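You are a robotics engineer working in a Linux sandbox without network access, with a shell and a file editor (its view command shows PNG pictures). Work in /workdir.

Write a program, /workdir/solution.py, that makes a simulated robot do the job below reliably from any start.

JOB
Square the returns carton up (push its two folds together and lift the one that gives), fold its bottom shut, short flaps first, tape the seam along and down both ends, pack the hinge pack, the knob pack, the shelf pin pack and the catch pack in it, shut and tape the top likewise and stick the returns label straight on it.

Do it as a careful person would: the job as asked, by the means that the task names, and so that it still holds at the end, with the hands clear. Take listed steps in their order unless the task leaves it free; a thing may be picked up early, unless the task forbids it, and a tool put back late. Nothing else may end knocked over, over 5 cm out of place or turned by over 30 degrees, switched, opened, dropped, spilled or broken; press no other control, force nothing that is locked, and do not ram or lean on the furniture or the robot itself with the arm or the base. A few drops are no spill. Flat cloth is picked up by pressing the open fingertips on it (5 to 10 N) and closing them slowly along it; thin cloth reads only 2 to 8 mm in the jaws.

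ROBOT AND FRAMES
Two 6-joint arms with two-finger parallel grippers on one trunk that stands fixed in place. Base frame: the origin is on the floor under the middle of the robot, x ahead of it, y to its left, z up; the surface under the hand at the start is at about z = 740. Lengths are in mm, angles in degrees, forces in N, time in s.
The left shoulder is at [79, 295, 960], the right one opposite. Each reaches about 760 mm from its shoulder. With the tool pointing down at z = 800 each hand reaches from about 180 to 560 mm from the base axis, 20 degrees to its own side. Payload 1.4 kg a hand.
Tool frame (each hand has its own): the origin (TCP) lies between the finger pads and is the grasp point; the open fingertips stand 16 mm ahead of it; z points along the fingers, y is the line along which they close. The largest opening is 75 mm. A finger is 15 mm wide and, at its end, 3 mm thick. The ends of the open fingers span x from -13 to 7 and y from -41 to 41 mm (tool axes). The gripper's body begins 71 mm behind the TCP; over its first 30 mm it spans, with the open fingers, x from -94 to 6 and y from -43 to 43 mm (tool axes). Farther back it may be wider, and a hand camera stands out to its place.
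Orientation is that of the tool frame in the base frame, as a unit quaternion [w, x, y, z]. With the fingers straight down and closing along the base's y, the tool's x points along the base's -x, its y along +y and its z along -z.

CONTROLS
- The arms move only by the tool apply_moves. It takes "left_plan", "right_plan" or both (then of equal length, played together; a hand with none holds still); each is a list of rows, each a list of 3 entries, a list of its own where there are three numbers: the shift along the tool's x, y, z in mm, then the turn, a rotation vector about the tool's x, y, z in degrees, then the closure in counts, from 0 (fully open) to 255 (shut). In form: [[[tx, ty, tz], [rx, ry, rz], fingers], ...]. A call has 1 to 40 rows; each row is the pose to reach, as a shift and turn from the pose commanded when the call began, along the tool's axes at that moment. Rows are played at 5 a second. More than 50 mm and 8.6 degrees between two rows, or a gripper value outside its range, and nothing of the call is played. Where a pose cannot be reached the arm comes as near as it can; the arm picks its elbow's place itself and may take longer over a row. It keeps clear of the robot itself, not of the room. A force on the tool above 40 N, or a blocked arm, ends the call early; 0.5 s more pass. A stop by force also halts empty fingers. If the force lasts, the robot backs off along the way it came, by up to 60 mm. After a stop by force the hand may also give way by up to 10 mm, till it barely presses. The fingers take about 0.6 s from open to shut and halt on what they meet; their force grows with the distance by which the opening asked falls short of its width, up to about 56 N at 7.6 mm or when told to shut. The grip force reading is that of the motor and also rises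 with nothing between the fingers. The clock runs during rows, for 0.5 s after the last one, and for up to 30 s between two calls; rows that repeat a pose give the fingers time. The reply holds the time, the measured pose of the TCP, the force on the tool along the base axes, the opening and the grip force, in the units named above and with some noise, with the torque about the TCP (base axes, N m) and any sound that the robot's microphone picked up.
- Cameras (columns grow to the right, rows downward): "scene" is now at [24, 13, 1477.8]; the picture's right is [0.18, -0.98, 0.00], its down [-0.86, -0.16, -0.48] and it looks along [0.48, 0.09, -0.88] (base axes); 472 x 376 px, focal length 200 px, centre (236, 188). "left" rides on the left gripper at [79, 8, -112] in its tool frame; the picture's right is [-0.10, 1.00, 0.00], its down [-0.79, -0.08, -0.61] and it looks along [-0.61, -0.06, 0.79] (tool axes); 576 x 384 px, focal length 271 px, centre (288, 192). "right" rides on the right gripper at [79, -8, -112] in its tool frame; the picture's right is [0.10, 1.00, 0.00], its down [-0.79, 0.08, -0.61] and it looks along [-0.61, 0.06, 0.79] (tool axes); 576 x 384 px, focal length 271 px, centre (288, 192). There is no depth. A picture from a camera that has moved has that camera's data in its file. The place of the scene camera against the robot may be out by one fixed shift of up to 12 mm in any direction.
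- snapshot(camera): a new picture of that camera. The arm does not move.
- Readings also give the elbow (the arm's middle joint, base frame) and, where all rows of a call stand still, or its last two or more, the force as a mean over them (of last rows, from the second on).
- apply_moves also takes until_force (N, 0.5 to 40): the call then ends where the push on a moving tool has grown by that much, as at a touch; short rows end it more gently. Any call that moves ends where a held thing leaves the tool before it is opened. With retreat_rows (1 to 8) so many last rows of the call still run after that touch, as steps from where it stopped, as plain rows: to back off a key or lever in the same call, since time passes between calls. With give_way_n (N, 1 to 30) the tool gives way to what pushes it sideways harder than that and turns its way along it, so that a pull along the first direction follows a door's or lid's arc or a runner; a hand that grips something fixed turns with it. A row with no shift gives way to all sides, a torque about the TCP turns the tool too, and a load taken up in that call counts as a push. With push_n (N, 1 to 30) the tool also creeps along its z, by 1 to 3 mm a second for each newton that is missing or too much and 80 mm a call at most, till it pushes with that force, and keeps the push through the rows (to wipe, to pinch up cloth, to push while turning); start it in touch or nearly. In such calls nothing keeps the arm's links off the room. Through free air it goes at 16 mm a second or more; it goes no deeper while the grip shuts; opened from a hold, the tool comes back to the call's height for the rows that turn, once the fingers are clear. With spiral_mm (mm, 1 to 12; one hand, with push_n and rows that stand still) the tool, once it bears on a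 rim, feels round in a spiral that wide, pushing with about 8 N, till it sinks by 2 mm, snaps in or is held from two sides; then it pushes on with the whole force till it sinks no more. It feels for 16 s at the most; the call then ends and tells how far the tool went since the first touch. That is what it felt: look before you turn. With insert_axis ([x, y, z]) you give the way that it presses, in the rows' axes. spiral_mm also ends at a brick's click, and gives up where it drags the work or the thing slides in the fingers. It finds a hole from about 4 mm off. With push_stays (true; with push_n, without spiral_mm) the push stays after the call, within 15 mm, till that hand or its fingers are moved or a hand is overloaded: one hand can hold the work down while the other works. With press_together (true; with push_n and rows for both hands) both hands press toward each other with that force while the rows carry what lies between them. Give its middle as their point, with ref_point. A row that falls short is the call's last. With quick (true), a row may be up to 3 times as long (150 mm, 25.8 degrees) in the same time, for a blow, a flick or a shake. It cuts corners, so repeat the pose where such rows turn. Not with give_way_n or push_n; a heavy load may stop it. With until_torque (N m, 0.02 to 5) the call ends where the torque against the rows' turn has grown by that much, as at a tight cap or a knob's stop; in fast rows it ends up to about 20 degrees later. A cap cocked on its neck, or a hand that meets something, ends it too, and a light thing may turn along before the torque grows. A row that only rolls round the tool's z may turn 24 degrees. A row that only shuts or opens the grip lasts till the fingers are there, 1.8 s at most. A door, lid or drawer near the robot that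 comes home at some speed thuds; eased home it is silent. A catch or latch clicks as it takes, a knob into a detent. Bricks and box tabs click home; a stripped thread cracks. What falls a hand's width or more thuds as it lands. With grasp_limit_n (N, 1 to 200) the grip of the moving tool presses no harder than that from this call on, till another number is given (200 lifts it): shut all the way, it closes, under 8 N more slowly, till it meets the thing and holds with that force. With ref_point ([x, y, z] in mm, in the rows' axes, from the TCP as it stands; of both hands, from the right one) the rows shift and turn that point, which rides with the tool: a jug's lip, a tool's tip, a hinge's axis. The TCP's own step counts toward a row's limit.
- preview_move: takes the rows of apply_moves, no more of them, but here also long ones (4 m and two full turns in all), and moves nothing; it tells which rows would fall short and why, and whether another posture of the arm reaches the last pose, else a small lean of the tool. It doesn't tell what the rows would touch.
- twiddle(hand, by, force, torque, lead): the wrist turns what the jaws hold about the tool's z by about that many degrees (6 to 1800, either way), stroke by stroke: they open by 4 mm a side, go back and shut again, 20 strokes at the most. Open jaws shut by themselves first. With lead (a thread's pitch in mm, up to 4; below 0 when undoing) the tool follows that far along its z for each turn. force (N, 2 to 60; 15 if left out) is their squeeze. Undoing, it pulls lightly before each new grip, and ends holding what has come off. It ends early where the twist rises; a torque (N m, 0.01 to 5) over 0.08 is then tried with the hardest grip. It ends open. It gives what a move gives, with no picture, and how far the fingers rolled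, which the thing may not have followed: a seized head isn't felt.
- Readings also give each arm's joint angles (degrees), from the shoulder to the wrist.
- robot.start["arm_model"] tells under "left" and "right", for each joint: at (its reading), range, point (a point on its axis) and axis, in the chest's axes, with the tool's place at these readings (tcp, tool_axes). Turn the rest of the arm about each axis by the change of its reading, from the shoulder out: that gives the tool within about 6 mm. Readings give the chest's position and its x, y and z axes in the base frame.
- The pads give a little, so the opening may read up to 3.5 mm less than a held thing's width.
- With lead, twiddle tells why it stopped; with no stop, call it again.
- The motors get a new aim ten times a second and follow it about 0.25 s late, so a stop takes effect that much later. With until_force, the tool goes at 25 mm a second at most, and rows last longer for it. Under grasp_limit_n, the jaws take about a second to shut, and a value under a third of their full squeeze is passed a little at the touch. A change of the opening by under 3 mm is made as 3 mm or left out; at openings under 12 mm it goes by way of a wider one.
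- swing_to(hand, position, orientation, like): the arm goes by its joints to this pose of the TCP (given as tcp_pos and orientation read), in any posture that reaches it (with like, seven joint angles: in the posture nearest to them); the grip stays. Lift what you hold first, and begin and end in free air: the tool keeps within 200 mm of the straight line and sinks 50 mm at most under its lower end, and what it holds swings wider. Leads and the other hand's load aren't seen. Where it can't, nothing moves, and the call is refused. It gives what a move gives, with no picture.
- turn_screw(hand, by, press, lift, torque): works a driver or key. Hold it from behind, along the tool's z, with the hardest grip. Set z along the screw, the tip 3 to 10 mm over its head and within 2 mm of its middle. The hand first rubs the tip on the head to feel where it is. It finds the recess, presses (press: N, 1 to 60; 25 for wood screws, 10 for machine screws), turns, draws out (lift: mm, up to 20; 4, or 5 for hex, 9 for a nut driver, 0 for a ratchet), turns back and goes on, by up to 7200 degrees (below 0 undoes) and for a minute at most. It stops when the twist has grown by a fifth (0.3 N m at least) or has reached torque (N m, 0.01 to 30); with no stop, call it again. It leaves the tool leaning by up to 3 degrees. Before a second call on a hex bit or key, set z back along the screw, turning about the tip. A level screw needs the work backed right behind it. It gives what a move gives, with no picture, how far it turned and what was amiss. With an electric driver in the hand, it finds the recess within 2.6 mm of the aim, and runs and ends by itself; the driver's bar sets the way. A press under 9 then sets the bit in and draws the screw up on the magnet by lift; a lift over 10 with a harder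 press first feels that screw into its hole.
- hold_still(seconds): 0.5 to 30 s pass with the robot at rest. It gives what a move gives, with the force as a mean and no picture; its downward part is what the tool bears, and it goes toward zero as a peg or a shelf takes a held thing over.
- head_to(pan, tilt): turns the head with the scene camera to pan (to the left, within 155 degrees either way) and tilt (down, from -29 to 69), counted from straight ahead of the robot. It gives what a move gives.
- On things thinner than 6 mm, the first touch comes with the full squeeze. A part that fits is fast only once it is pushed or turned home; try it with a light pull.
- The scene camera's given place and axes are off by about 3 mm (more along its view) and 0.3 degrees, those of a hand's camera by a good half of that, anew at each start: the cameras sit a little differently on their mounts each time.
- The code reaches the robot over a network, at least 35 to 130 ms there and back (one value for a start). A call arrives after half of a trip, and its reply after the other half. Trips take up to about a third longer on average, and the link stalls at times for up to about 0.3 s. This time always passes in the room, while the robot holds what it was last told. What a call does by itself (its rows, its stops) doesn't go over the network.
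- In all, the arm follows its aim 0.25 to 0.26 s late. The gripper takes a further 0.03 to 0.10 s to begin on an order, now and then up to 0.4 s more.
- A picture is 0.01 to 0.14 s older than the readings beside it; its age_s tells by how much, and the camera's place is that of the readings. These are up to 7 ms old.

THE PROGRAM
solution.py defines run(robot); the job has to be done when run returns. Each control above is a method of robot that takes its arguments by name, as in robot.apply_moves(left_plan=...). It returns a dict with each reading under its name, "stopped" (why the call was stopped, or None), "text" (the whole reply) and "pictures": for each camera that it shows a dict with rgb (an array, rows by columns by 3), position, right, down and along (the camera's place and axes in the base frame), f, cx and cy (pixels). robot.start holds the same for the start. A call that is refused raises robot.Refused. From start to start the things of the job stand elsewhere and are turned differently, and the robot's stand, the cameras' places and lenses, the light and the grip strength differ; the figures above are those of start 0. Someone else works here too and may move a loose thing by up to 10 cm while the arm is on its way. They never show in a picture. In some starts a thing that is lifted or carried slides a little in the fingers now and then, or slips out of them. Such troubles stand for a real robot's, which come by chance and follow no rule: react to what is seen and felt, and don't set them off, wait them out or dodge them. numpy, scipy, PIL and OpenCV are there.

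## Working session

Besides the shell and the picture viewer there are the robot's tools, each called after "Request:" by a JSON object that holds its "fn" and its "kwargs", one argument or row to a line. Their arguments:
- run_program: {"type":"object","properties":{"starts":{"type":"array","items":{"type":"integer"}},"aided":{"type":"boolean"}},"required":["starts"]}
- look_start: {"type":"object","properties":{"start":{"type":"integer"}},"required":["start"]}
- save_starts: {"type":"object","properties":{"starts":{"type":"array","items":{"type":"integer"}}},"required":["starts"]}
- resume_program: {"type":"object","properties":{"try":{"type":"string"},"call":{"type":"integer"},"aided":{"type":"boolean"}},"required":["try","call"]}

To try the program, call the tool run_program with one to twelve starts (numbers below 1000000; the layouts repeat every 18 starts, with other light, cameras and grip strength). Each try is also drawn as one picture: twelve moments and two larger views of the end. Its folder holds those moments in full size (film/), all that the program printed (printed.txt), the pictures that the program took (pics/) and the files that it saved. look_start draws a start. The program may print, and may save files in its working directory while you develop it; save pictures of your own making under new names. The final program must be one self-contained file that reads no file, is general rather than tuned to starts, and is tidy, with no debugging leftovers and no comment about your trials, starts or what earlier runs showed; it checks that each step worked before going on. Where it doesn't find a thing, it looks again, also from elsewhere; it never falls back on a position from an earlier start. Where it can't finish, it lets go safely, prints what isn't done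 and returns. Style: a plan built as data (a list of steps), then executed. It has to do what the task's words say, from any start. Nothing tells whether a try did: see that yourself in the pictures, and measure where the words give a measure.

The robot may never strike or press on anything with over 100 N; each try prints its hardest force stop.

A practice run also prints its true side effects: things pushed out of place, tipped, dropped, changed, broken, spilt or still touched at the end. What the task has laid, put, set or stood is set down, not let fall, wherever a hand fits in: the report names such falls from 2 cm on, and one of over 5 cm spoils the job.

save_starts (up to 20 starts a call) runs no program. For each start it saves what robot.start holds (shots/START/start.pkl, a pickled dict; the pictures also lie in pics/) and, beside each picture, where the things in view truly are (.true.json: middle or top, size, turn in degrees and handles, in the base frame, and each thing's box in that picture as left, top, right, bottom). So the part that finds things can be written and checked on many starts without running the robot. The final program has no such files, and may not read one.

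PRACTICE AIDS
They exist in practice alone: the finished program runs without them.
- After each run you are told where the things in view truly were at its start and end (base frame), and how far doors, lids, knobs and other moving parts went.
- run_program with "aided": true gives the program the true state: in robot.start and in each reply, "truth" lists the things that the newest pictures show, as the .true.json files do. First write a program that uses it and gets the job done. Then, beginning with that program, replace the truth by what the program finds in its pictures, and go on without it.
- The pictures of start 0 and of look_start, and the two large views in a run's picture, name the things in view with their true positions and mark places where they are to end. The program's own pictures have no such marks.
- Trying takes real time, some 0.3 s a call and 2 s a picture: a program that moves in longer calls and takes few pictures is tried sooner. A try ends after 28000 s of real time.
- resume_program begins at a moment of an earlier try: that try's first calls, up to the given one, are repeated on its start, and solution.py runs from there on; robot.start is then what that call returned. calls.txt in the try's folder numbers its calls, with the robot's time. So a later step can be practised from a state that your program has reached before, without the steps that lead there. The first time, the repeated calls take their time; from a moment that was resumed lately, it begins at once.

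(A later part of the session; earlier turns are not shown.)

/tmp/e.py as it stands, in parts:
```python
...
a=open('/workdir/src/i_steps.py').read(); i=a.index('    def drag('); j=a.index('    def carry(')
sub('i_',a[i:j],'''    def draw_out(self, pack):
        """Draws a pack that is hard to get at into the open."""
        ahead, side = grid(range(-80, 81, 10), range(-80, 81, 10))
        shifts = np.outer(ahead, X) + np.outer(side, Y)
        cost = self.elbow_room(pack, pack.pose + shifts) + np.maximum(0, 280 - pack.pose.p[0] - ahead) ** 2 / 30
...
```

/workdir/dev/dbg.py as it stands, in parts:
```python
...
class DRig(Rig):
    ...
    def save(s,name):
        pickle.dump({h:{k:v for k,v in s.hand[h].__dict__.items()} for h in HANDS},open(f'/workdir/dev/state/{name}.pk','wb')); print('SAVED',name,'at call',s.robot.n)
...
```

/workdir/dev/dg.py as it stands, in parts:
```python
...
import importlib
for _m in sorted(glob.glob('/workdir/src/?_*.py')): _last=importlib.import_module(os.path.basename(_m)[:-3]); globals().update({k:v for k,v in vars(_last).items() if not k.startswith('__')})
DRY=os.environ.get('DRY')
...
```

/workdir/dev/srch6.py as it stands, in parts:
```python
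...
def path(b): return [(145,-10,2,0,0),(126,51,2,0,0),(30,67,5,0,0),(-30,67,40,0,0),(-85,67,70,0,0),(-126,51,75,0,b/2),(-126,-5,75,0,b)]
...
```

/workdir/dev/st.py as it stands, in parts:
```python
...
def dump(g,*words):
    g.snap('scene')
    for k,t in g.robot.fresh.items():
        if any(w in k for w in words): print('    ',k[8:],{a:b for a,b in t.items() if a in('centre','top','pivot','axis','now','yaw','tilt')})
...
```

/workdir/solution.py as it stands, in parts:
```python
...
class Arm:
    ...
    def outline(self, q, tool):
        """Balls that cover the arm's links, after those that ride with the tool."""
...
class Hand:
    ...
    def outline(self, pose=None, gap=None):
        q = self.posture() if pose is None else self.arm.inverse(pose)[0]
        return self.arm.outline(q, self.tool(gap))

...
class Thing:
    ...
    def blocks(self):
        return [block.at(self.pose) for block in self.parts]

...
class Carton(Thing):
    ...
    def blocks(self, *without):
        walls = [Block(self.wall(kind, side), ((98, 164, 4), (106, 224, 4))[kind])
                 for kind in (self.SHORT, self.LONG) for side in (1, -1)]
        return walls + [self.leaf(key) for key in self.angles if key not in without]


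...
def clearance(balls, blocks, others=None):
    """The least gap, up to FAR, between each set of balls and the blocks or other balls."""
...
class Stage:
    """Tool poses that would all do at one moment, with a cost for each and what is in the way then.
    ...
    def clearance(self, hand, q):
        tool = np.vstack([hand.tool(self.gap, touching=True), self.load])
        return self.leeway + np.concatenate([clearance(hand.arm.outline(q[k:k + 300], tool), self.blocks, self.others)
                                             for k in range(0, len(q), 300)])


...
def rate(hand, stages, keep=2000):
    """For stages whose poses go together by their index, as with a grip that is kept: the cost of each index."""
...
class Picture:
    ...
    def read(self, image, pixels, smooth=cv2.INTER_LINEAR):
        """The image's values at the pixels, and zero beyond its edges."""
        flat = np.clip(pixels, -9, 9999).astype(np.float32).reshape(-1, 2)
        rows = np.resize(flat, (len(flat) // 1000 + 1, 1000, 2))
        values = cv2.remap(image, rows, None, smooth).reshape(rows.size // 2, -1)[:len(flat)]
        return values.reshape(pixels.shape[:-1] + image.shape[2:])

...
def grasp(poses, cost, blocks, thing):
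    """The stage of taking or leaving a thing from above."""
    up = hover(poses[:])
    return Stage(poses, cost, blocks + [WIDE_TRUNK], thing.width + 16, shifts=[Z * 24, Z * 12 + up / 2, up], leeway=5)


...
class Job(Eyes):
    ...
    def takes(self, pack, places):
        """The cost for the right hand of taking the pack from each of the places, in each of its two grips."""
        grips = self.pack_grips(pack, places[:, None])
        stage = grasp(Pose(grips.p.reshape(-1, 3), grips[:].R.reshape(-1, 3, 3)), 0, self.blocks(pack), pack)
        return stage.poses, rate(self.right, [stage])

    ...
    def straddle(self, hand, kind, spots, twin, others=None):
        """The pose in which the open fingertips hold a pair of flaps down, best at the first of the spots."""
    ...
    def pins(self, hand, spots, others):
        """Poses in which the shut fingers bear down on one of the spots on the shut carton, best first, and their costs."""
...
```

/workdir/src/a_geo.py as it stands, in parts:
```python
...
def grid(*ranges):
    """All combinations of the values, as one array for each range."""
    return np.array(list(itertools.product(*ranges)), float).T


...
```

View /tmp/a.png

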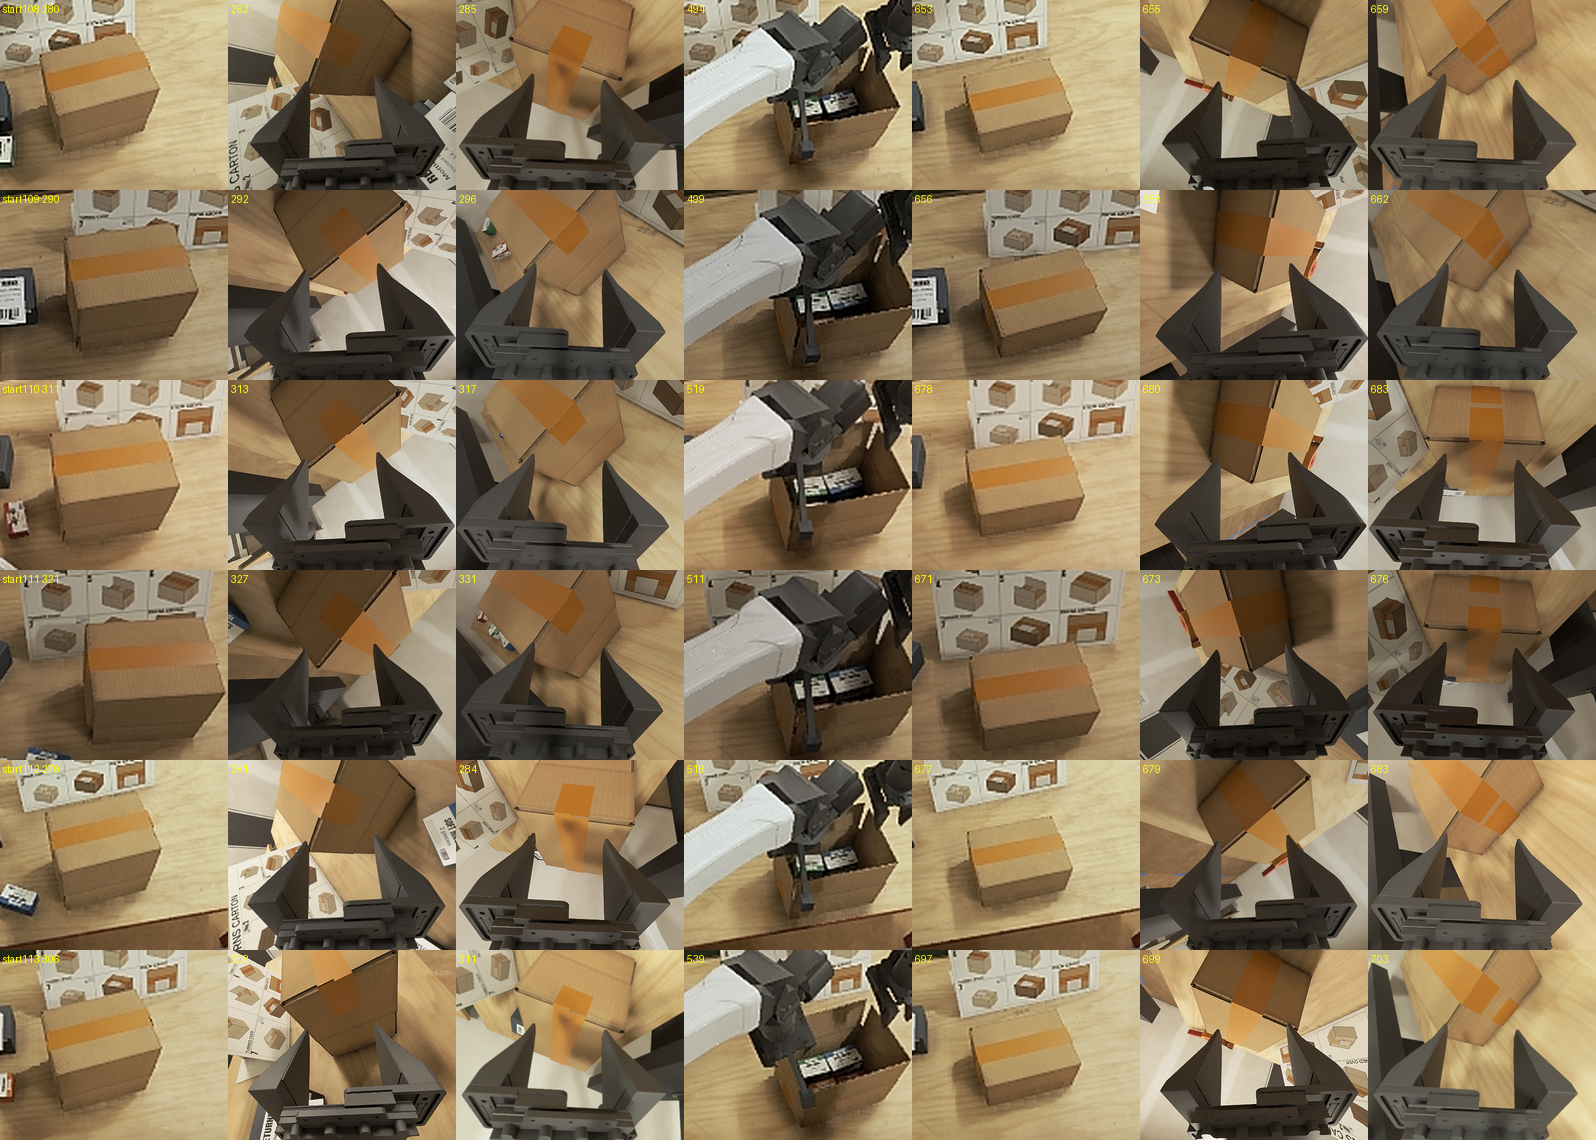

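Request:
{"fn": "run_program", "kwargs": {
  "starts": [114,115,116,117,118,119]
}}

```text
start 114: the program ran to its end; ended at 1331 s after 735 calls; force stops 0; side effects: none; picture: runs/142_start114/film.png
truly, at the start (base frame, mm): hinge pack middle [350.0, 113.0, 760.0], turned 22.0 degrees; returns carton inside top [433.0, -120.0, 823.0], turned -90.0 degrees; knob pack middle [336.0, 259.0, 759.0], turned -128.0 degrees; shelf pin pack middle [513.0, 59.0, 755.0], turned 170.0 degrees; catch pack middle [483.0, 151.0, 757.0], turned -178.0 degrees; returns label middle [610.0, 120.0, 815.0], turned -90.0 degrees; returns carton left bottom flap middle [390.0, -90.0, 748.0], turned to 0.0 degrees (shut 90.0, open 0.0); returns carton front bottom flap middle [386.0, -120.0, 742.0], turned to 0.0 degrees (shut 90.0, open 0.0); returns carton back bottom flap middle [386.0, -280.0, 751.0], turned to 0.0 degrees (shut 90.0, open 0.0); returns carton left wall middle [480.0, -90.0, 748.0], turned to 2.0 degrees (shut 90.0, open 0.0); returns carton back wall middle [480.0, -280.0, 751.0], turned to 178.0 degrees (shut 90.0, open 0.0); returns carton left top flap middle [570.0, -90.0, 748.0], turned to 0.0 degrees (shut 90.0, open 0.0); returns carton front top flap middle [574.0, -120.0, 742.0], turned to 0.0 degrees (shut 90.0, open 0.0); returns carton back top flap middle [574.0, -280.0, 751.0], turned to 0.0 degrees (shut 90.0, open 0.0); label feeder middle [636.0, 120.0, 777.0], turned -90.0 degrees
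truly, at the end (base frame, mm): returns carton middle [533.0, -148.0, 795.0], turned -83.0 degrees; returns label middle [412.0, -162.0, 850.0], turned -173.0 degrees
truly, parts that move: returns carton left bottom flap turns from 90 (shut) to 0 (open) degrees: 0 at the start, 0 to 141.1 on the way, 89.8 at the end; returns carton front bottom flap turns from 90 (shut) to 0 (open) degrees: 0 at the start, -3.7 to 90.3 on the way, 90 at the end; returns carton back bottom flap turns from 90 (shut) to 0 (open) degrees: 0 at the start, -11.7 to 90.3 on the way, 90 at the end; returns carton left wall turns from 90 (shut) to 0 (open) degrees: 2 at the start, 2 to 135 on the way, 89.7 at the end; returns carton back wall turns from 90 (shut) to 0 (open) degrees: 178 at the start, 45 to 178 on the way, 90.3 at the end; returns carton left top flap turns from 90 (shut) to 0 (open) degrees: 0 at the start, 0 to 135.7 on the way, 90 at the end; returns carton front top flap turns from 90 (shut) to 0 (open) degrees: 0 at the start, -6.2 to 90.3 on the way, 90.2 at the end; returns carton back top flap turns from 90 (shut) to 0 (open) degrees: 0 at the start, 0 to 90.3 on the way, 90.3 at the end
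lay the tape gun ready: a move was cut short: stopped in row 8 (right hand): the held thing left the tool; the commanded pose is now the measured one
pack the knob pack: the knob pack has moved
tape the top: the tape gun has slipped
The job is done.

start 115: the program ran to its end; ended at 1571 s after 845 calls; force stops 0; side effects: none; picture: runs/142_start115/film.png
truly, at the start (base frame, mm): returns carton middle [357.0, -193.0, 742.0], turned -95.0 degrees; hinge pack middle [256.0, 36.0, 760.0], turned 85.0 degrees; returns carton inside top [310.0, -189.0, 823.0], turned -95.0 degrees; knob pack middle [262.0, 186.0, 759.0], turned -84.0 degrees; shelf pin pack middle [434.0, 249.0, 755.0], turned 84.0 degrees; catch pack middle [383.0, 123.0, 757.0], turned -157.0 degrees; returns label middle [527.0, 82.0, 815.0], turned -116.0 degrees; returns carton left wall middle [359.0, -163.0, 748.0], turned to 2.0 degrees (shut 90.0, open 0.0); returns carton left bottom flap middle [269.0, -155.0, 748.0], turned to 0.0 degrees (shut 90.0, open 0.0); returns carton left top flap middle [449.0, -170.0, 748.0], turned to 0.0 degrees (shut 90.0, open 0.0); returns carton front bottom flap middle [263.0, -185.0, 742.0], turned to 0.0 degrees (shut 90.0, open 0.0); returns carton front top flap middle [450.0, -200.0, 742.0], turned to 0.0 degrees (shut 90.0, open 0.0); returns carton back wall middle [344.0, -352.0, 751.0], turned to 178.0 degrees (shut 90.0, open 0.0); returns carton back bottom flap middle [250.0, -344.0, 751.0], turned to 0.0 degrees (shut 90.0, open 0.0); returns carton back top flap middle [437.0, -360.0, 751.0], turned to 0.0 degrees (shut 90.0, open 0.0); label feeder middle [551.0, 70.0, 777.0], turned -116.0 degrees
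truly, at the end (base frame, mm): returns carton middle [517.0, -154.0, 795.0], turned -89.0 degrees; returns label middle [390.0, -157.0, 850.0], turned -178.0 degrees
truly, parts that move: returns carton left wall turns from 90 (shut) to 0 (open) degrees: 2 at the start, 2 to 135 on the way, 89.8 at the end; returns carton left bottom flap turns from 90 (shut) to 0 (open) degrees: 0 at the start, 0 to 143.5 on the way, 89.8 at the end; returns carton left top flap turns from 90 (shut) to 0 (open) degrees: 0 at the start, -11.4 to 135.7 on the way, 90 at the end; returns carton front bottom flap turns from 90 (shut) to 0 (open) degrees: 0 at the start, -11 to 90.3 on the way, 90.1 at the end; returns carton front top flap turns from 90 (shut) to 0 (open) degrees: 0 at the start, -11.3 to 90.3 on the way, 90.2 at the end; returns carton back wall turns from 90 (shut) to 0 (open) degrees: 178 at the start, 45 to 178 on the way, 90.2 at the end; returns carton back bottom flap turns from 90 (shut) to 0 (open) degrees: 0 at the start, -19.7 to 90.3 on the way, 90 at the end; returns carton back top flap turns from 90 (shut) to 0 (open) degrees: 0 at the start, -2.3 to 90.3 on the way, 90.3 at the end
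tape the bottom: a move was cut short: stopped in row 21 (right hand): the held thing left the tool; the commanded pose is now the measured one
tape the bottom: a move was cut short: stopped in row 11 (right hand): the held thing left the tool; the commanded pose is now the measured one
tape the bottom: a move was cut short: stopped in row 4 (right hand): the held thing left the tool; the commanded pose is now the measured one
pack the catch pack: a move was cut short: stopped in row 6 (right hand): the held thing left the tool; the commanded pose is now the measured one
The job is done.

start 116: the program ran to its end; ended at 1431 s after 820 calls; force stops 0; side effects: none; picture: runs/142_start116/film.png
truly, at the start (base frame, mm): hinge pack middle [352.0, 154.0, 760.0], turned -86.0 degrees; returns carton inside top [453.0, -15.0, 823.0], turned -104.0 degrees; knob pack middle [311.0, 334.0, 759.0], turned 44.0 degrees; shelf pin pack middle [476.0, 231.0, 755.0], turned -55.0 degrees; catch pack middle [451.0, 329.0, 757.0], turned -164.0 degrees; returns label middle [612.0, 173.0, 815.0], turned -81.0 degrees; returns carton back bottom flap middle [370.0, -159.0, 751.0], turned to 0.0 degrees (shut 90.0, open 0.0); returns carton front bottom flap middle [408.0, -4.0, 742.0], turned to 0.0 degrees (shut 90.0, open 0.0); returns carton left bottom flap middle [419.0, 24.0, 748.0], turned to 0.0 degrees (shut 90.0, open 0.0); returns carton back wall middle [461.0, -182.0, 751.0], turned to 178.0 degrees (shut 90.0, open 0.0); returns carton left wall middle [506.0, 3.0, 748.0], turned to 2.0 degrees (shut 90.0, open 0.0); returns carton back top flap middle [552.0, -204.0, 751.0], turned to 0.0 degrees (shut 90.0, open 0.0); returns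 carton front top flap middle [590.0, -49.0, 742.0], turned to 0.0 degrees (shut 90.0, open 0.0); returns carton left top flap middle [593.0, -19.0, 748.0], turned to 0.0 degrees (shut 90.0, open 0.0); red tape gun middle [482.0, -421.0, 769.0], turned 19.0 degrees; label feeder middle [638.0, 177.0, 777.0], turned -81.0 degrees
truly, at the end (base frame, mm): returns carton middle [532.0, -156.0, 795.0], turned -84.0 degrees; returns label middle [410.0, -167.0, 850.0], turned -174.0 degrees
truly, parts that move: returns carton back bottom flap turns from 90 (shut) to 0 (open) degrees: 0 at the start, -15.9 to 90.3 on the way, 90 at the end; returns carton front bottom flap turns from 90 (shut) to 0 (open) degrees: 0 at the start, -4.7 to 90.3 on the way, 90 at the end; returns carton left bottom flap turns from 90 (shut) to 0 (open) degrees: 0 at the start, 0 to 145.1 on the way, 89.7 at the end; returns carton back wall turns from 90 (shut) to 0 (open) degrees: 178 at the start, 45 to 178 on the way, 90.4 at the end; returns carton left wall turns from 90 (shut) to 0 (open) degrees: 2 at the start, 2 to 135 on the way, 89.6 at the end; returns carton back top flap turns from 90 (shut) to 0 (open) degrees: 0 at the start, 0 to 90.3 on the way, 90.3 at the end; returns carton front top flap turns from 90 (shut) to 0 (open) degrees: 0 at the start, -13.7 to 90.3 on the way, 90.2 at the end; returns carton left top flap turns from 90 (shut) to 0 (open) degrees: 0 at the start, -0.2 to 135.6 on the way, 90 at the end
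pack the knob pack: a move was cut short: stopped in row 19 (left hand): the held thing left the tool; the commanded pose is now the measured one
tape the top: a move was cut short: stopped in row 14 (right hand): the held thing left the tool; the commanded pose is now the measured one
tape the top: a move was cut short: stopped in row 16 (right hand): the held thing left the tool; the commanded pose is now the measured one
The job is done.

start 117: the program ran to its end; ended at 1324 s after 761 calls; force stops 0; side effects: none; picture: runs/142_start117/film.png
truly, at the start (base frame, mm): returns carton middle [368.0, -105.0, 742.0], turned -84.0 degrees; hinge pack middle [299.0, 176.0, 760.0], turned 33.0 degrees; returns carton inside top [321.0, -110.0, 823.0], turned -84.0 degrees; knob pack middle [405.0, 278.0, 759.0], turned -152.0 degrees; shelf pin pack middle [564.0, -10.0, 755.0], turned -14.0 degrees; catch pack middle [417.0, 178.0, 757.0], turned 150.0 degrees; returns label middle [510.0, 120.0, 815.0], turned -90.0 degrees; returns carton left bottom flap middle [275.0, -85.0, 748.0], turned to 0.0 degrees (shut 90.0, open 0.0); returns carton front bottom flap middle [275.0, -115.0, 742.0], turned to 0.0 degrees (shut 90.0, open 0.0); returns carton left wall middle [365.0, -76.0, 748.0], turned to 2.0 degrees (shut 90.0, open 0.0); returns carton back bottom flap middle [291.0, -274.0, 751.0], turned to 0.0 degrees (shut 90.0, open 0.0); returns carton back wall middle [385.0, -264.0, 751.0], turned to 178.0 degrees (shut 90.0, open 0.0); returns carton left top flap middle [454.0, -66.0, 748.0], turned to 0.0 degrees (shut 90.0, open 0.0); returns carton front top flap middle [461.0, -96.0, 742.0], turned to 0.0 degrees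 (shut 90.0, open 0.0); returns carton back top flap middle [478.0, -255.0, 751.0], turned to 0.0 degrees (shut 90.0, open 0.0); label feeder middle [536.0, 120.0, 777.0], turned -90.0 degrees
truly, at the end (base frame, mm): returns carton middle [529.0, -143.0, 795.0], turned -85.0 degrees; returns label middle [402.0, -152.0, 850.0], turned -175.0 degrees
truly, parts that move: returns carton left bottom flap turns from 90 (shut) to 0 (open) degrees: 0 at the start, -2.5 to 149.7 on the way, 89.7 at the end; returns carton front bottom flap turns from 90 (shut) to 0 (open) degrees: 0 at the start, -9.3 to 90.3 on the way, 90 at the end; returns carton left wall turns from 90 (shut) to 0 (open) degrees: 2 at the start, 2 to 135 on the way, 89.9 at the end; returns carton back bottom flap turns from 90 (shut) to 0 (open) degrees: 0 at the start, -19.9 to 90.3 on the way, 90 at the end; returns carton back wall turns from 90 (shut) to 0 (open) degrees: 178 at the start, 45 to 178 on the way, 90.1 at the end; returns carton left top flap turns from 90 (shut) to 0 (open) degrees: 0 at the start, -11.7 to 135.7 on the way, 90 at the end; returns carton front top flap turns from 90 (shut) to 0 (open) degrees: 0 at the start, -17.7 to 90.3 on the way, 90.2 at the end; returns carton back top flap turns from 90 (shut) to 0 (open) degrees: 0 at the start, -0.6 to 90.3 on the way, 90.3 at the end
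pack the shelf pin pack: the shelf pin pack has moved
The job is done.

start 118: the program ran to its end; ended at 1278 s after 709 calls; force stops 0; side effects: none; picture: runs/142_start118/film.png
truly, at the start (base frame, mm): returns carton middle [330.0, -20.0, 742.0], turned -90.0 degrees; hinge pack middle [223.0, 143.0, 760.0], turned -3.0 degrees; returns carton inside top [283.0, -20.0, 823.0], turned -90.0 degrees; knob pack middle [196.0, 262.0, 759.0], turned 83.0 degrees; shelf pin pack middle [373.0, 201.0, 755.0], turned -99.0 degrees; catch pack middle [342.0, 317.0, 757.0], turned 166.0 degrees; returns label middle [460.0, 220.0, 815.0], turned -90.0 degrees; returns carton left bottom flap middle [240.0, 10.0, 748.0], turned to 0.0 degrees (shut 90.0, open 0.0); returns carton front bottom flap middle [236.0, -20.0, 742.0], turned to 0.0 degrees (shut 90.0, open 0.0); returns carton left wall middle [330.0, 10.0, 748.0], turned to 2.0 degrees (shut 90.0, open 0.0); returns carton back bottom flap middle [236.0, -180.0, 751.0], turned to 0.0 degrees (shut 90.0, open 0.0); label feeder middle [486.0, 220.0, 777.0], turned -90.0 degrees; returns carton back wall middle [330.0, -180.0, 751.0], turned to 178.0 degrees (shut 90.0, open 0.0); returns carton left top flap middle [420.0, 10.0, 748.0], turned to 0.0 degrees (shut 90.0, open 0.0); returns carton front top flap middle [424.0, -20.0, 742.0], turned to 0.0 degrees (shut 90.0, open 0.0); returns carton back top flap middle [424.0, -180.0, 751.0], turned to 0.0 degrees (shut 90.0, open 0.0)
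truly, at the end (base frame, mm): returns carton middle [520.0, -156.0, 795.0], turned -85.0 degrees; returns label middle [398.0, -169.0, 850.0], turned -176.0 degrees
truly, parts that move: returns carton left bottom flap turns from 90 (shut) to 0 (open) degrees: 0 at the start, -1.2 to 144 on the way, 89.8 at the end; returns carton front bottom flap turns from 90 (shut) to 0 (open) degrees: 0 at the start, -6.8 to 90.3 on the way, 90 at the end; returns carton left wall turns from 90 (shut) to 0 (open) degrees: 2 at the start, 2 to 135 on the way, 89.7 at the end; returns carton back bottom flap turns from 90 (shut) to 0 (open) degrees: 0 at the start, -19.6 to 90.3 on the way, 90 at the end; returns carton back wall turns from 90 (shut) to 0 (open) degrees: 178 at the start, 45 to 178 on the way, 90.3 at the end; returns carton left top flap turns from 90 (shut) to 0 (open) degrees: 0 at the start, -11.5 to 135.6 on the way, 90 at the end; returns carton front top flap turns from 90 (shut) to 0 (open) degrees: 0 at the start, -18.2 to 90.3 on the way, 90.2 at the end; returns carton back top flap turns from 90 (shut) to 0 (open) degrees: 0 at the start, 0 to 90.3 on the way, 90.3 at the end
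The job is done.

start 119: the program ran to its end; ended at 1275 s after 714 calls; force stops 0; side effects: none; picture: runs/142_start119/film.png
truly, at the start (base frame, mm): returns carton middle [361.0, -55.0, 742.0], turned -93.0 degrees; hinge pack middle [291.0, 230.0, 760.0], turned -175.0 degrees; returns carton inside top [314.0, -52.0, 823.0], turned -93.0 degrees; knob pack middle [292.0, 341.0, 759.0], turned -166.0 degrees; shelf pin pack middle [344.0, 143.0, 755.0], turned -167.0 degrees; catch pack middle [419.0, 300.0, 757.0], turned 14.0 degrees; returns label middle [549.0, 181.0, 815.0], turned -72.0 degrees; returns carton left wall middle [362.0, -25.0, 748.0], turned to 2.0 degrees (shut 90.0, open 0.0); returns carton left bottom flap middle [273.0, -20.0, 748.0], turned to 0.0 degrees (shut 90.0, open 0.0); returns carton front bottom flap middle [267.0, -50.0, 742.0], turned to 0.0 degrees (shut 90.0, open 0.0); returns carton back wall middle [352.0, -215.0, 751.0], turned to 178.0 degrees (shut 90.0, open 0.0); returns carton back bottom flap middle [258.0, -209.0, 751.0], turned to 0.0 degrees (shut 90.0, open 0.0); returns carton left top flap middle [452.0, -30.0, 748.0], turned to 0.0 degrees (shut 90.0, open 0.0); returns carton front top flap middle [454.0, -60.0, 742.0], turned to 0.0 degrees (shut 90.0, open 0.0); returns carton back top flap middle [445.0, -220.0, 751.0], turned to 0.0 degrees (shut 90.0, open 0.0); label feeder middle [574.0, 189.0, 777.0], turned -72.0 degrees
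truly, at the end (base frame, mm): returns carton middle [521.0, -164.0, 795.0], turned -85.0 degrees; returns label middle [397.0, -174.0, 850.0], turned -175.0 degrees
truly, parts that move: returns carton left wall turns from 90 (shut) to 0 (open) degrees: 2 at the start, 2 to 135 on the way, 89.9 at the end; returns carton left bottom flap turns from 90 (shut) to 0 (open) degrees: 0 at the start, 0 to 127.3 on the way, 89.8 at the end; returns carton front bottom flap turns from 90 (shut) to 0 (open) degrees: 0 at the start, -5.2 to 90.3 on the way, 90 at the end; returns carton back wall turns from 90 (shut) to 0 (open) degrees: 178 at the start, 45 to 178 on the way, 90.1 at the end; returns carton back bottom flap turns from 90 (shut) to 0 (open) degrees: 0 at the start, -15.2 to 90.3 on the way, 90 at the end; returns carton left top flap turns from 90 (shut) to 0 (open) degrees: 0 at the start, -0.3 to 135.7 on the way, 90 at the end; returns carton front top flap turns from 90 (shut) to 0 (open) degrees: 0 at the start, -16.6 to 90.3 on the way, 90.2 at the end; returns carton back top flap turns from 90 (shut) to 0 (open) degrees: 0 at the start, -0.6 to 90.3 on the way, 90.2 at the end
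The job is done.
```

```bash
cd /workdir; cmp solution.py bak/solution_141.py && echo same; python3 - <<'E'
from PIL import Image
import glob
fs=sorted(glob.glob('runs/142_*/film.png'))
out=Image.new('RGB',(3*510,800))
for k,f in enumerate(fs): out.paste(Image.open(f).crop((65,600,575,1000)),(510*(k%3),400*(k//3)))
out.save('/tmp/b.png')
E
./vf 142
```

```text
same
```

View /tmp/b.png

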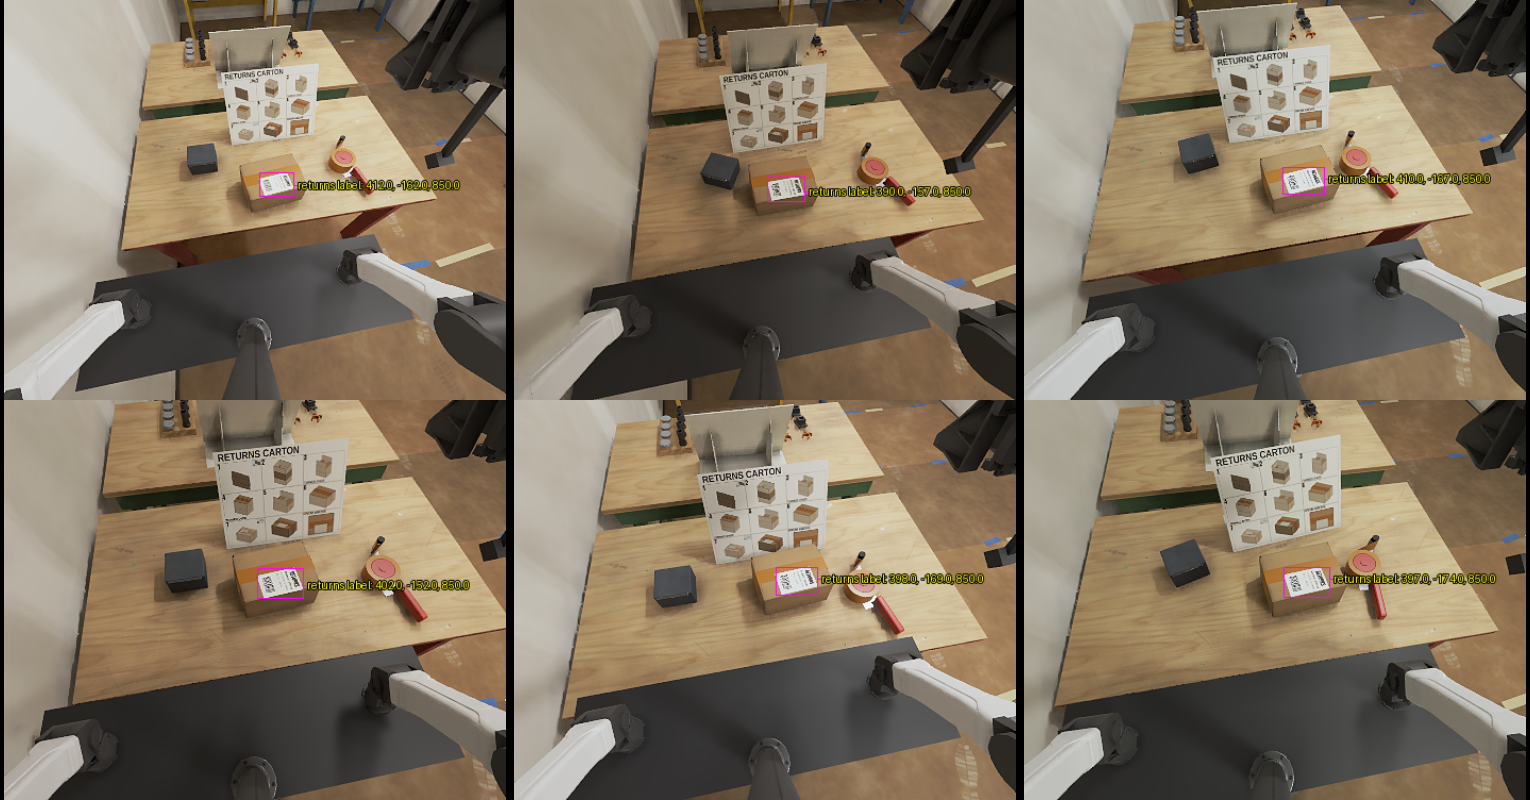

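View /tmp/a.png

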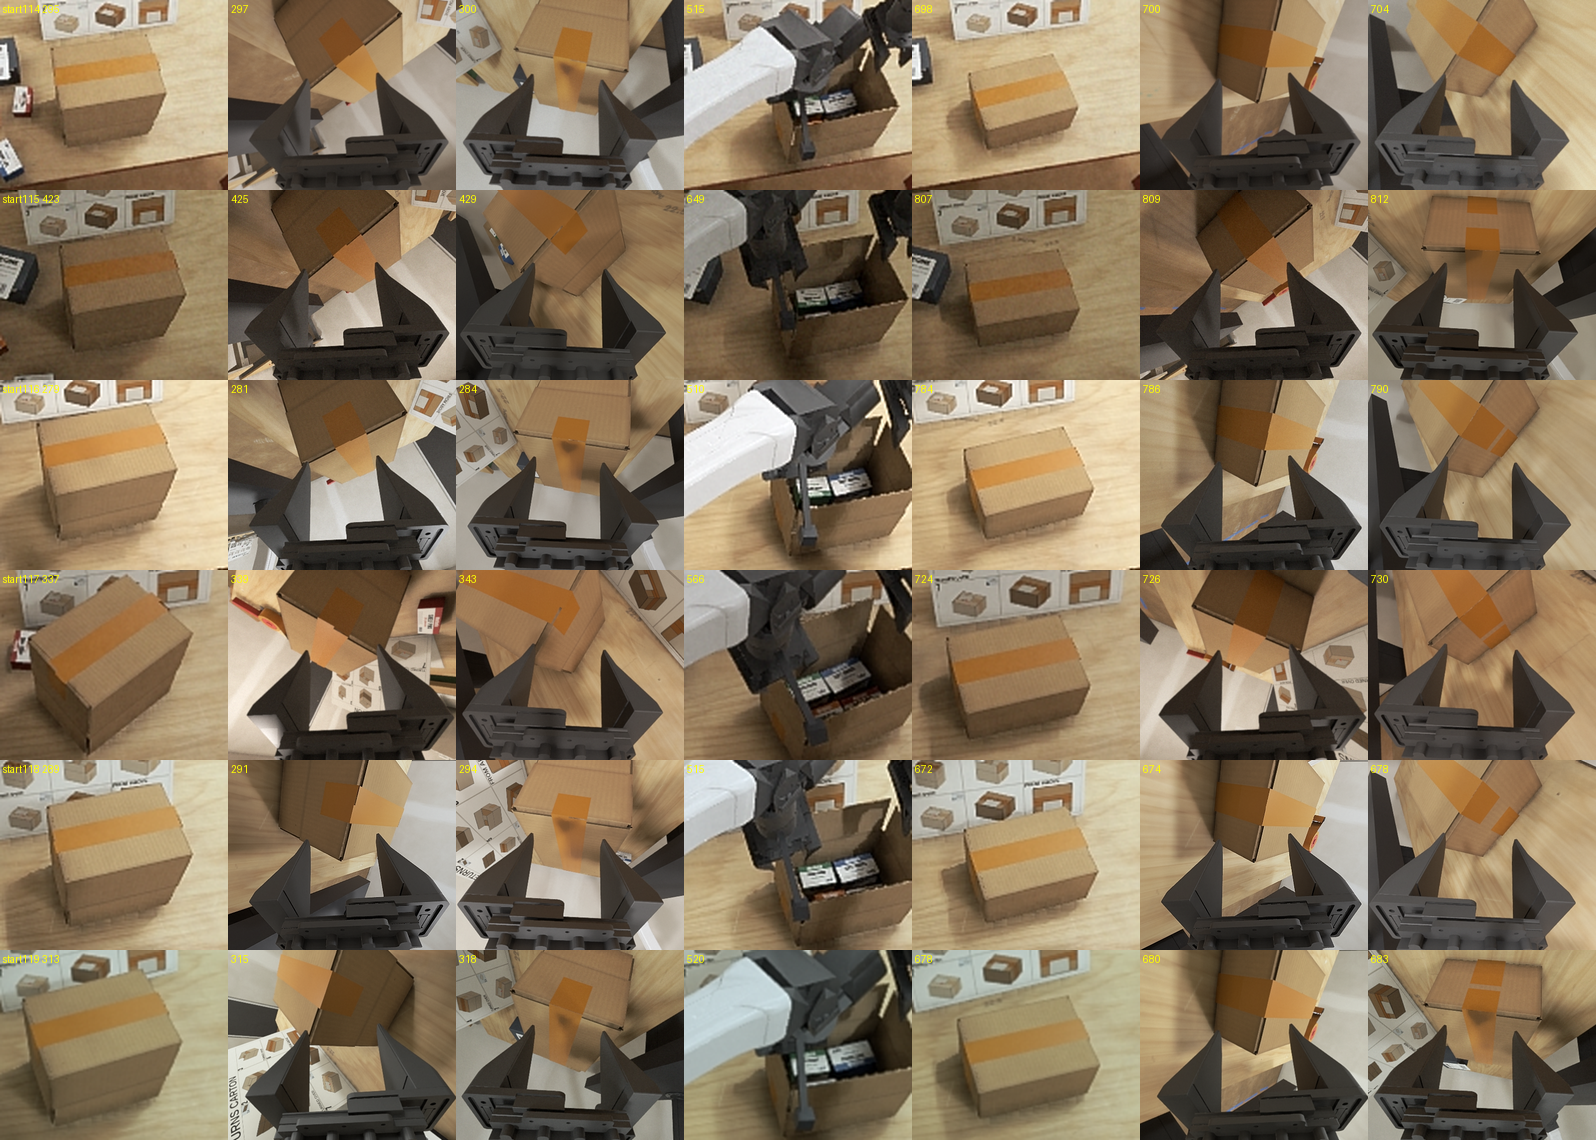

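```bash
cd /workdir; cat > vp <<'E'
#!/usr/bin/env python3
# vp RUN... : the hand camera's view into the packed carton -> /tmp/a.png
import sys,glob,os
from PIL import Image,ImageDraw
R=[]
for d in [d for a in sys.argv[1:] for d in sorted(glob.glob(f'/workdir/runs/{a}*'))]:
    P={int(os.path.basename(f).split('_')[0]):f for f in sorted(glob.glob(d+'/pics/*.png'))}
    cam=lambda n:P[n].split('_')[-1][0] if n in P else None
    lone=[n for n in sorted(P) if n>150 and cam(n) in 'lr' and cam(n-1) is None]
    pairs=[(a,b) for a,b in zip(lone,lone[1:]) if cam(a)=='l' and cam(b)=='r' and b-a<8]
    trip=[n for n in sorted(P) if cam(n)=='s' and cam(n+1)=='l' and cam(n+2)=='r' and pairs[0][1]+90<n<pairs[-1][0]]
    n=max(n for n in P if n<trip[0] and cam(n)=='r'); R.append((d,n,P[n]))
w,h=390,260
im=Image.new('RGB',(4*w,h*((len(R)+3)//4)))
for k,(d,n,f) in enumerate(R):
    p=Image.open(f).convert('RGB').resize((w,h),Image.LANCZOS).point(lambda v:255*(v/255)**0.7)
    im.paste(p,(k%4*w,k//4*h)); ImageDraw.Draw(im).text((k%4*w+3,k//4*h+3),f'{d.split("_")[-1]} {n}',fill='yellow')
im.save('/tmp/a.png')
E
chmod +x vp; ./vp 141 142
```

```text
(no output)
```

View /tmp/a.png

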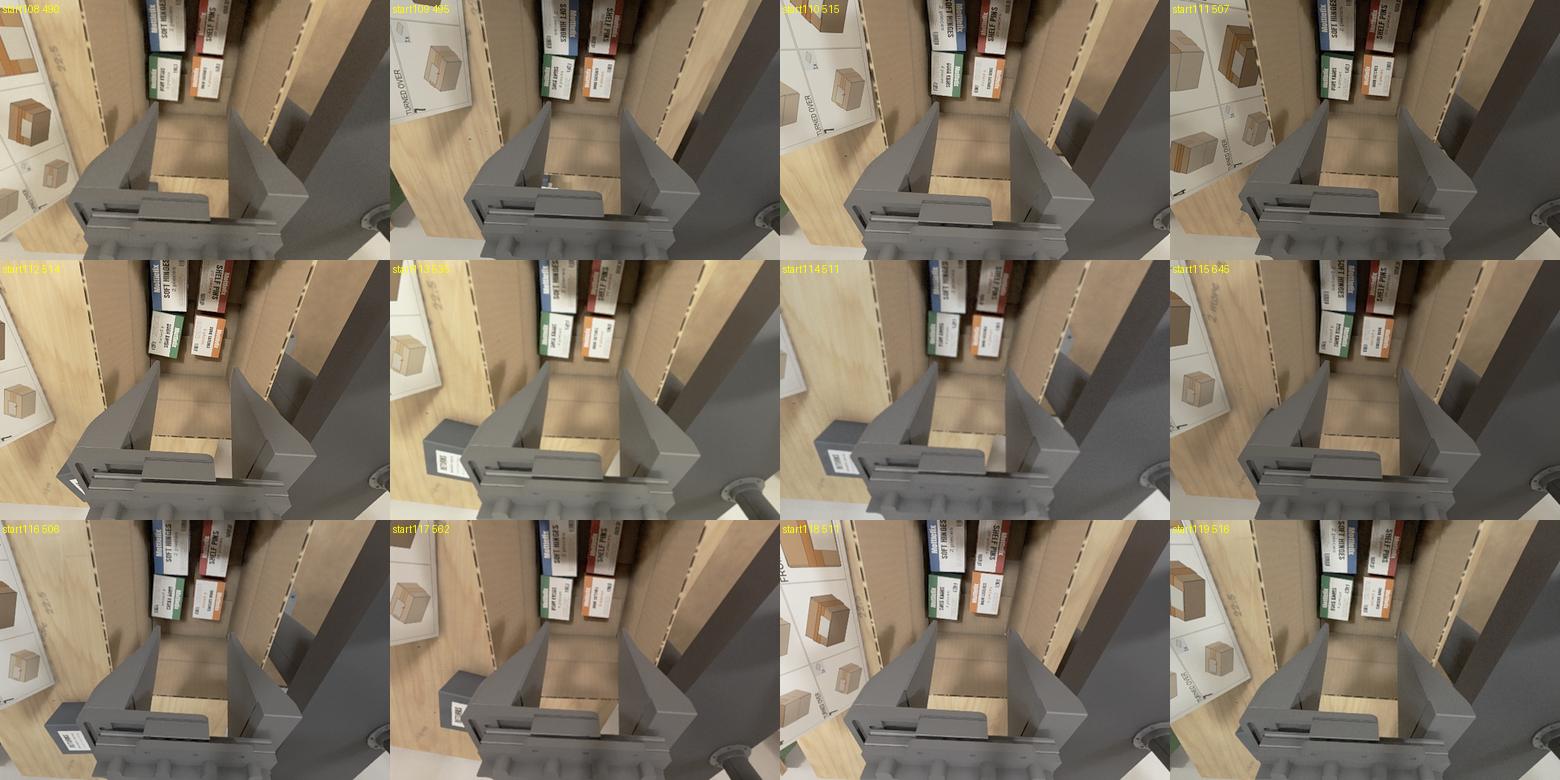

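```bash
cd /workdir; sed -n 1,40p solution.py; echo ......; grep -n "#" solution.py | grep -v -- "-----" | cut -c1-170; echo ......; grep -n -i -E "open\(|pickle|truth|print\(|trial|start [0-9]|layout|debug|imwrite|save" solution.py | cut -c1-170; echo ......; awk 'length($0)>130 {print FILENAME": "FNR": "length($0)}' solution.py; python3 - <<'E'
import ast,re,collections
t=open('/workdir/solution.py').read(); T=ast.parse(t)
names=[n.name for n in ast.walk(T) if isinstance(n,(ast.FunctionDef,ast.ClassDef))]
names+=[x.id for n in T.body if isinstance(n,ast.Assign) for a in n.targets for x in ast.walk(a) if isinstance(x,ast.Name)]
names+=[(a.asname or a.name) for n in T.body if isinstance(n,(ast.Import,ast.ImportFrom)) for a in n.names]
c=collections.Counter(re.findall(r'\w+',t))
print('unused:',[n for n in names if c[n]<2 and not n.startswith('__')])
E
```

```text
"""Squares the returns carton up, shuts and tapes its bottom, packs it, shuts and tapes its top, and labels it.

The job is the list PLAN near the end of this file. Lengths are in mm, angles in degrees and forces in N."""
import contextlib
import copy
import functools
import itertools
import math
import re

import cv2
import numpy as np
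from scipy import ndimage, optimize, spatial
from scipy.spatial.transform import Rotation

X, Y, Z = np.eye(3)
HANDS = ("left", "right")


class Failure(Exception):
    """A step did not work."""


class NoRoom(Failure):
    """The arms cannot do a thing where it is wanted."""


class Crossed(Failure):
    """One arm has stopped short of the other."""


class Moved(Failure):
    """A thing is not where the step was planned for."""


# ---------------------------------------------------------------- geometry

def vec(*a):
    return np.array(a, float)

......
220:    # Degrees for each N m: how far the motors give, and how far the links bend beyond the motors' readings.
1252:# Postures from which the hands' cameras see the table in overlapping views, with all joints well apart.
1598:# For each roll of the gun: the pitch, roll and height at which it is let go to come a quarter turn nearer to rights.
1607:# The stations of the roller that ask most of the arm.
1611:# Where each pack goes (along and across the seam), the end it is held by, the tool's lean on it, and its tilt.
2493:# Each step: what it does, and its actions. An action skips what is done already and checks its own result.
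......
2565:                print(f"{words}: {trouble}")
2579:    print("Not done: " + "; ".join(words for words, _ in left) if left else "The job is done.")
......
solution.py: 1221: 133
solution.py: 1700: 135
solution.py: 1733: 137
solution.py: 1754: 131
solution.py: 1814: 131
solution.py: 1837: 145
solution.py: 2332: 134
solution.py: 2374: 132
unused: ['run', 'optimize']
```

```bash
cd /workdir; grep -n "optimize" src/*.py src/head.txt; for n in 1221 1700 1733 1754 1814 1837 2332 2374; do sed -n ${n}p solution.py; done
```

```text
src/a_geo.py:10:from scipy import ndimage, optimize, spatial
    yellowness = np.concatenate([picture.colours(points)[0][:, 2] for picture, points in zip(pictures, seen) if len(points)] + [[0]])
        cost = sum(rate(hand, [Stage(now + ways * far, steep + 8 * (ahead ** 2 + side ** 2), blocks, hand.aim.gap, others, leeway=15)])
        stages = [grasp(gun.pose @ takes[grip], effort[grip], blocks, gun), grasp(places[place] @ grips[grip], cost[place], blocks, gun)]
            cost += np.maximum(0, 20 - clearance(carried(Pose(part * shifts), gun.balls()), self.blocks(gun, self.table))) ** 2 / 8
        x, y, yaw = np.column_stack([(*now.p[:2], now.yaw), grid(range(370, 461, 10), range(-270, -139, 10), range(-102, -85, 4))])
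        x, y, yaw = np.column_stack([(*goal.p[:2], goal.yaw), grid(range(340, 481, 20), range(-320, -99, 20), now.yaw + np.arange(-45, 46, 15))])
        poses, cost = self.pins(left, grid((-85, -55, -20, 30), (-64, 0, 64)).T, np.vstack([right.outline(way.pose) for way in ways]))
        hold = self.straddle(left, Carton.LONG, [(x, 0) for x in (-70, -60, -80, -50)], twin, right.outline(self.gun_at(30, 67, 3)))
```

```bash
cd /workdir; python3 - <<'E'
import glob
def wrap(line, at, opener):
    """break the line before `at`, aligned after `opener`"""
    for f in glob.glob('src/?_*.py'):
        s=open(f).read()
        for l in s.split('\n'):
            if line in l and len(l)>130:
                i=l.index(at); pad=l.index(opener)+len(opener)
                open(f,'w').write(s.replace(l,l[:i].rstrip()+'\n'+' '*pad+l[i:])); return
    raise SystemExit(line)
wrap('yellowness = np.concatenate','for picture, points','np.concatenate([')
wrap('cost = sum(rate(hand, [Stage(now','hand.aim.gap, others','[Stage(')
wrap('stages = [grasp(gun.pose @ takes[grip]','grasp(places[place]','stages = [')
wrap('cost += np.maximum(0, 20 - clearance','self.blocks(gun, self.table)','clearance(')
wrap('grid(range(370, 461, 10)','grid(range(370','np.column_stack([')
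wrap('grid(range(340, 481, 20)','grid(range(340','np.column_stack([')
wrap('poses, cost = self.pins(left','np.vstack([right','self.pins(')
wrap('hold = self.straddle(left','right.outline(self.gun_at','self.straddle(')
s=open('src/a_geo.py').read(); open('src/a_geo.py','w').write(s.replace('ndimage, optimize, spatial','ndimage, spatial'))
E
./build; python3 - <<'E'
import ast
a=ast.dump(ast.parse(open('/workdir/bak/solution_141.py').read().replace('ndimage, optimize, spatial','ndimage, spatial')))
b=ast.dump(ast.parse(open('/workdir/solution.py').read()))
print('same tree:',a==b)
E
python3 -c "import solution" && cp solution.py bak/solution_143.py; awk 'length($0)>130' solution.py | wc -l
```

```text
2588 lines
same tree: True
0
```

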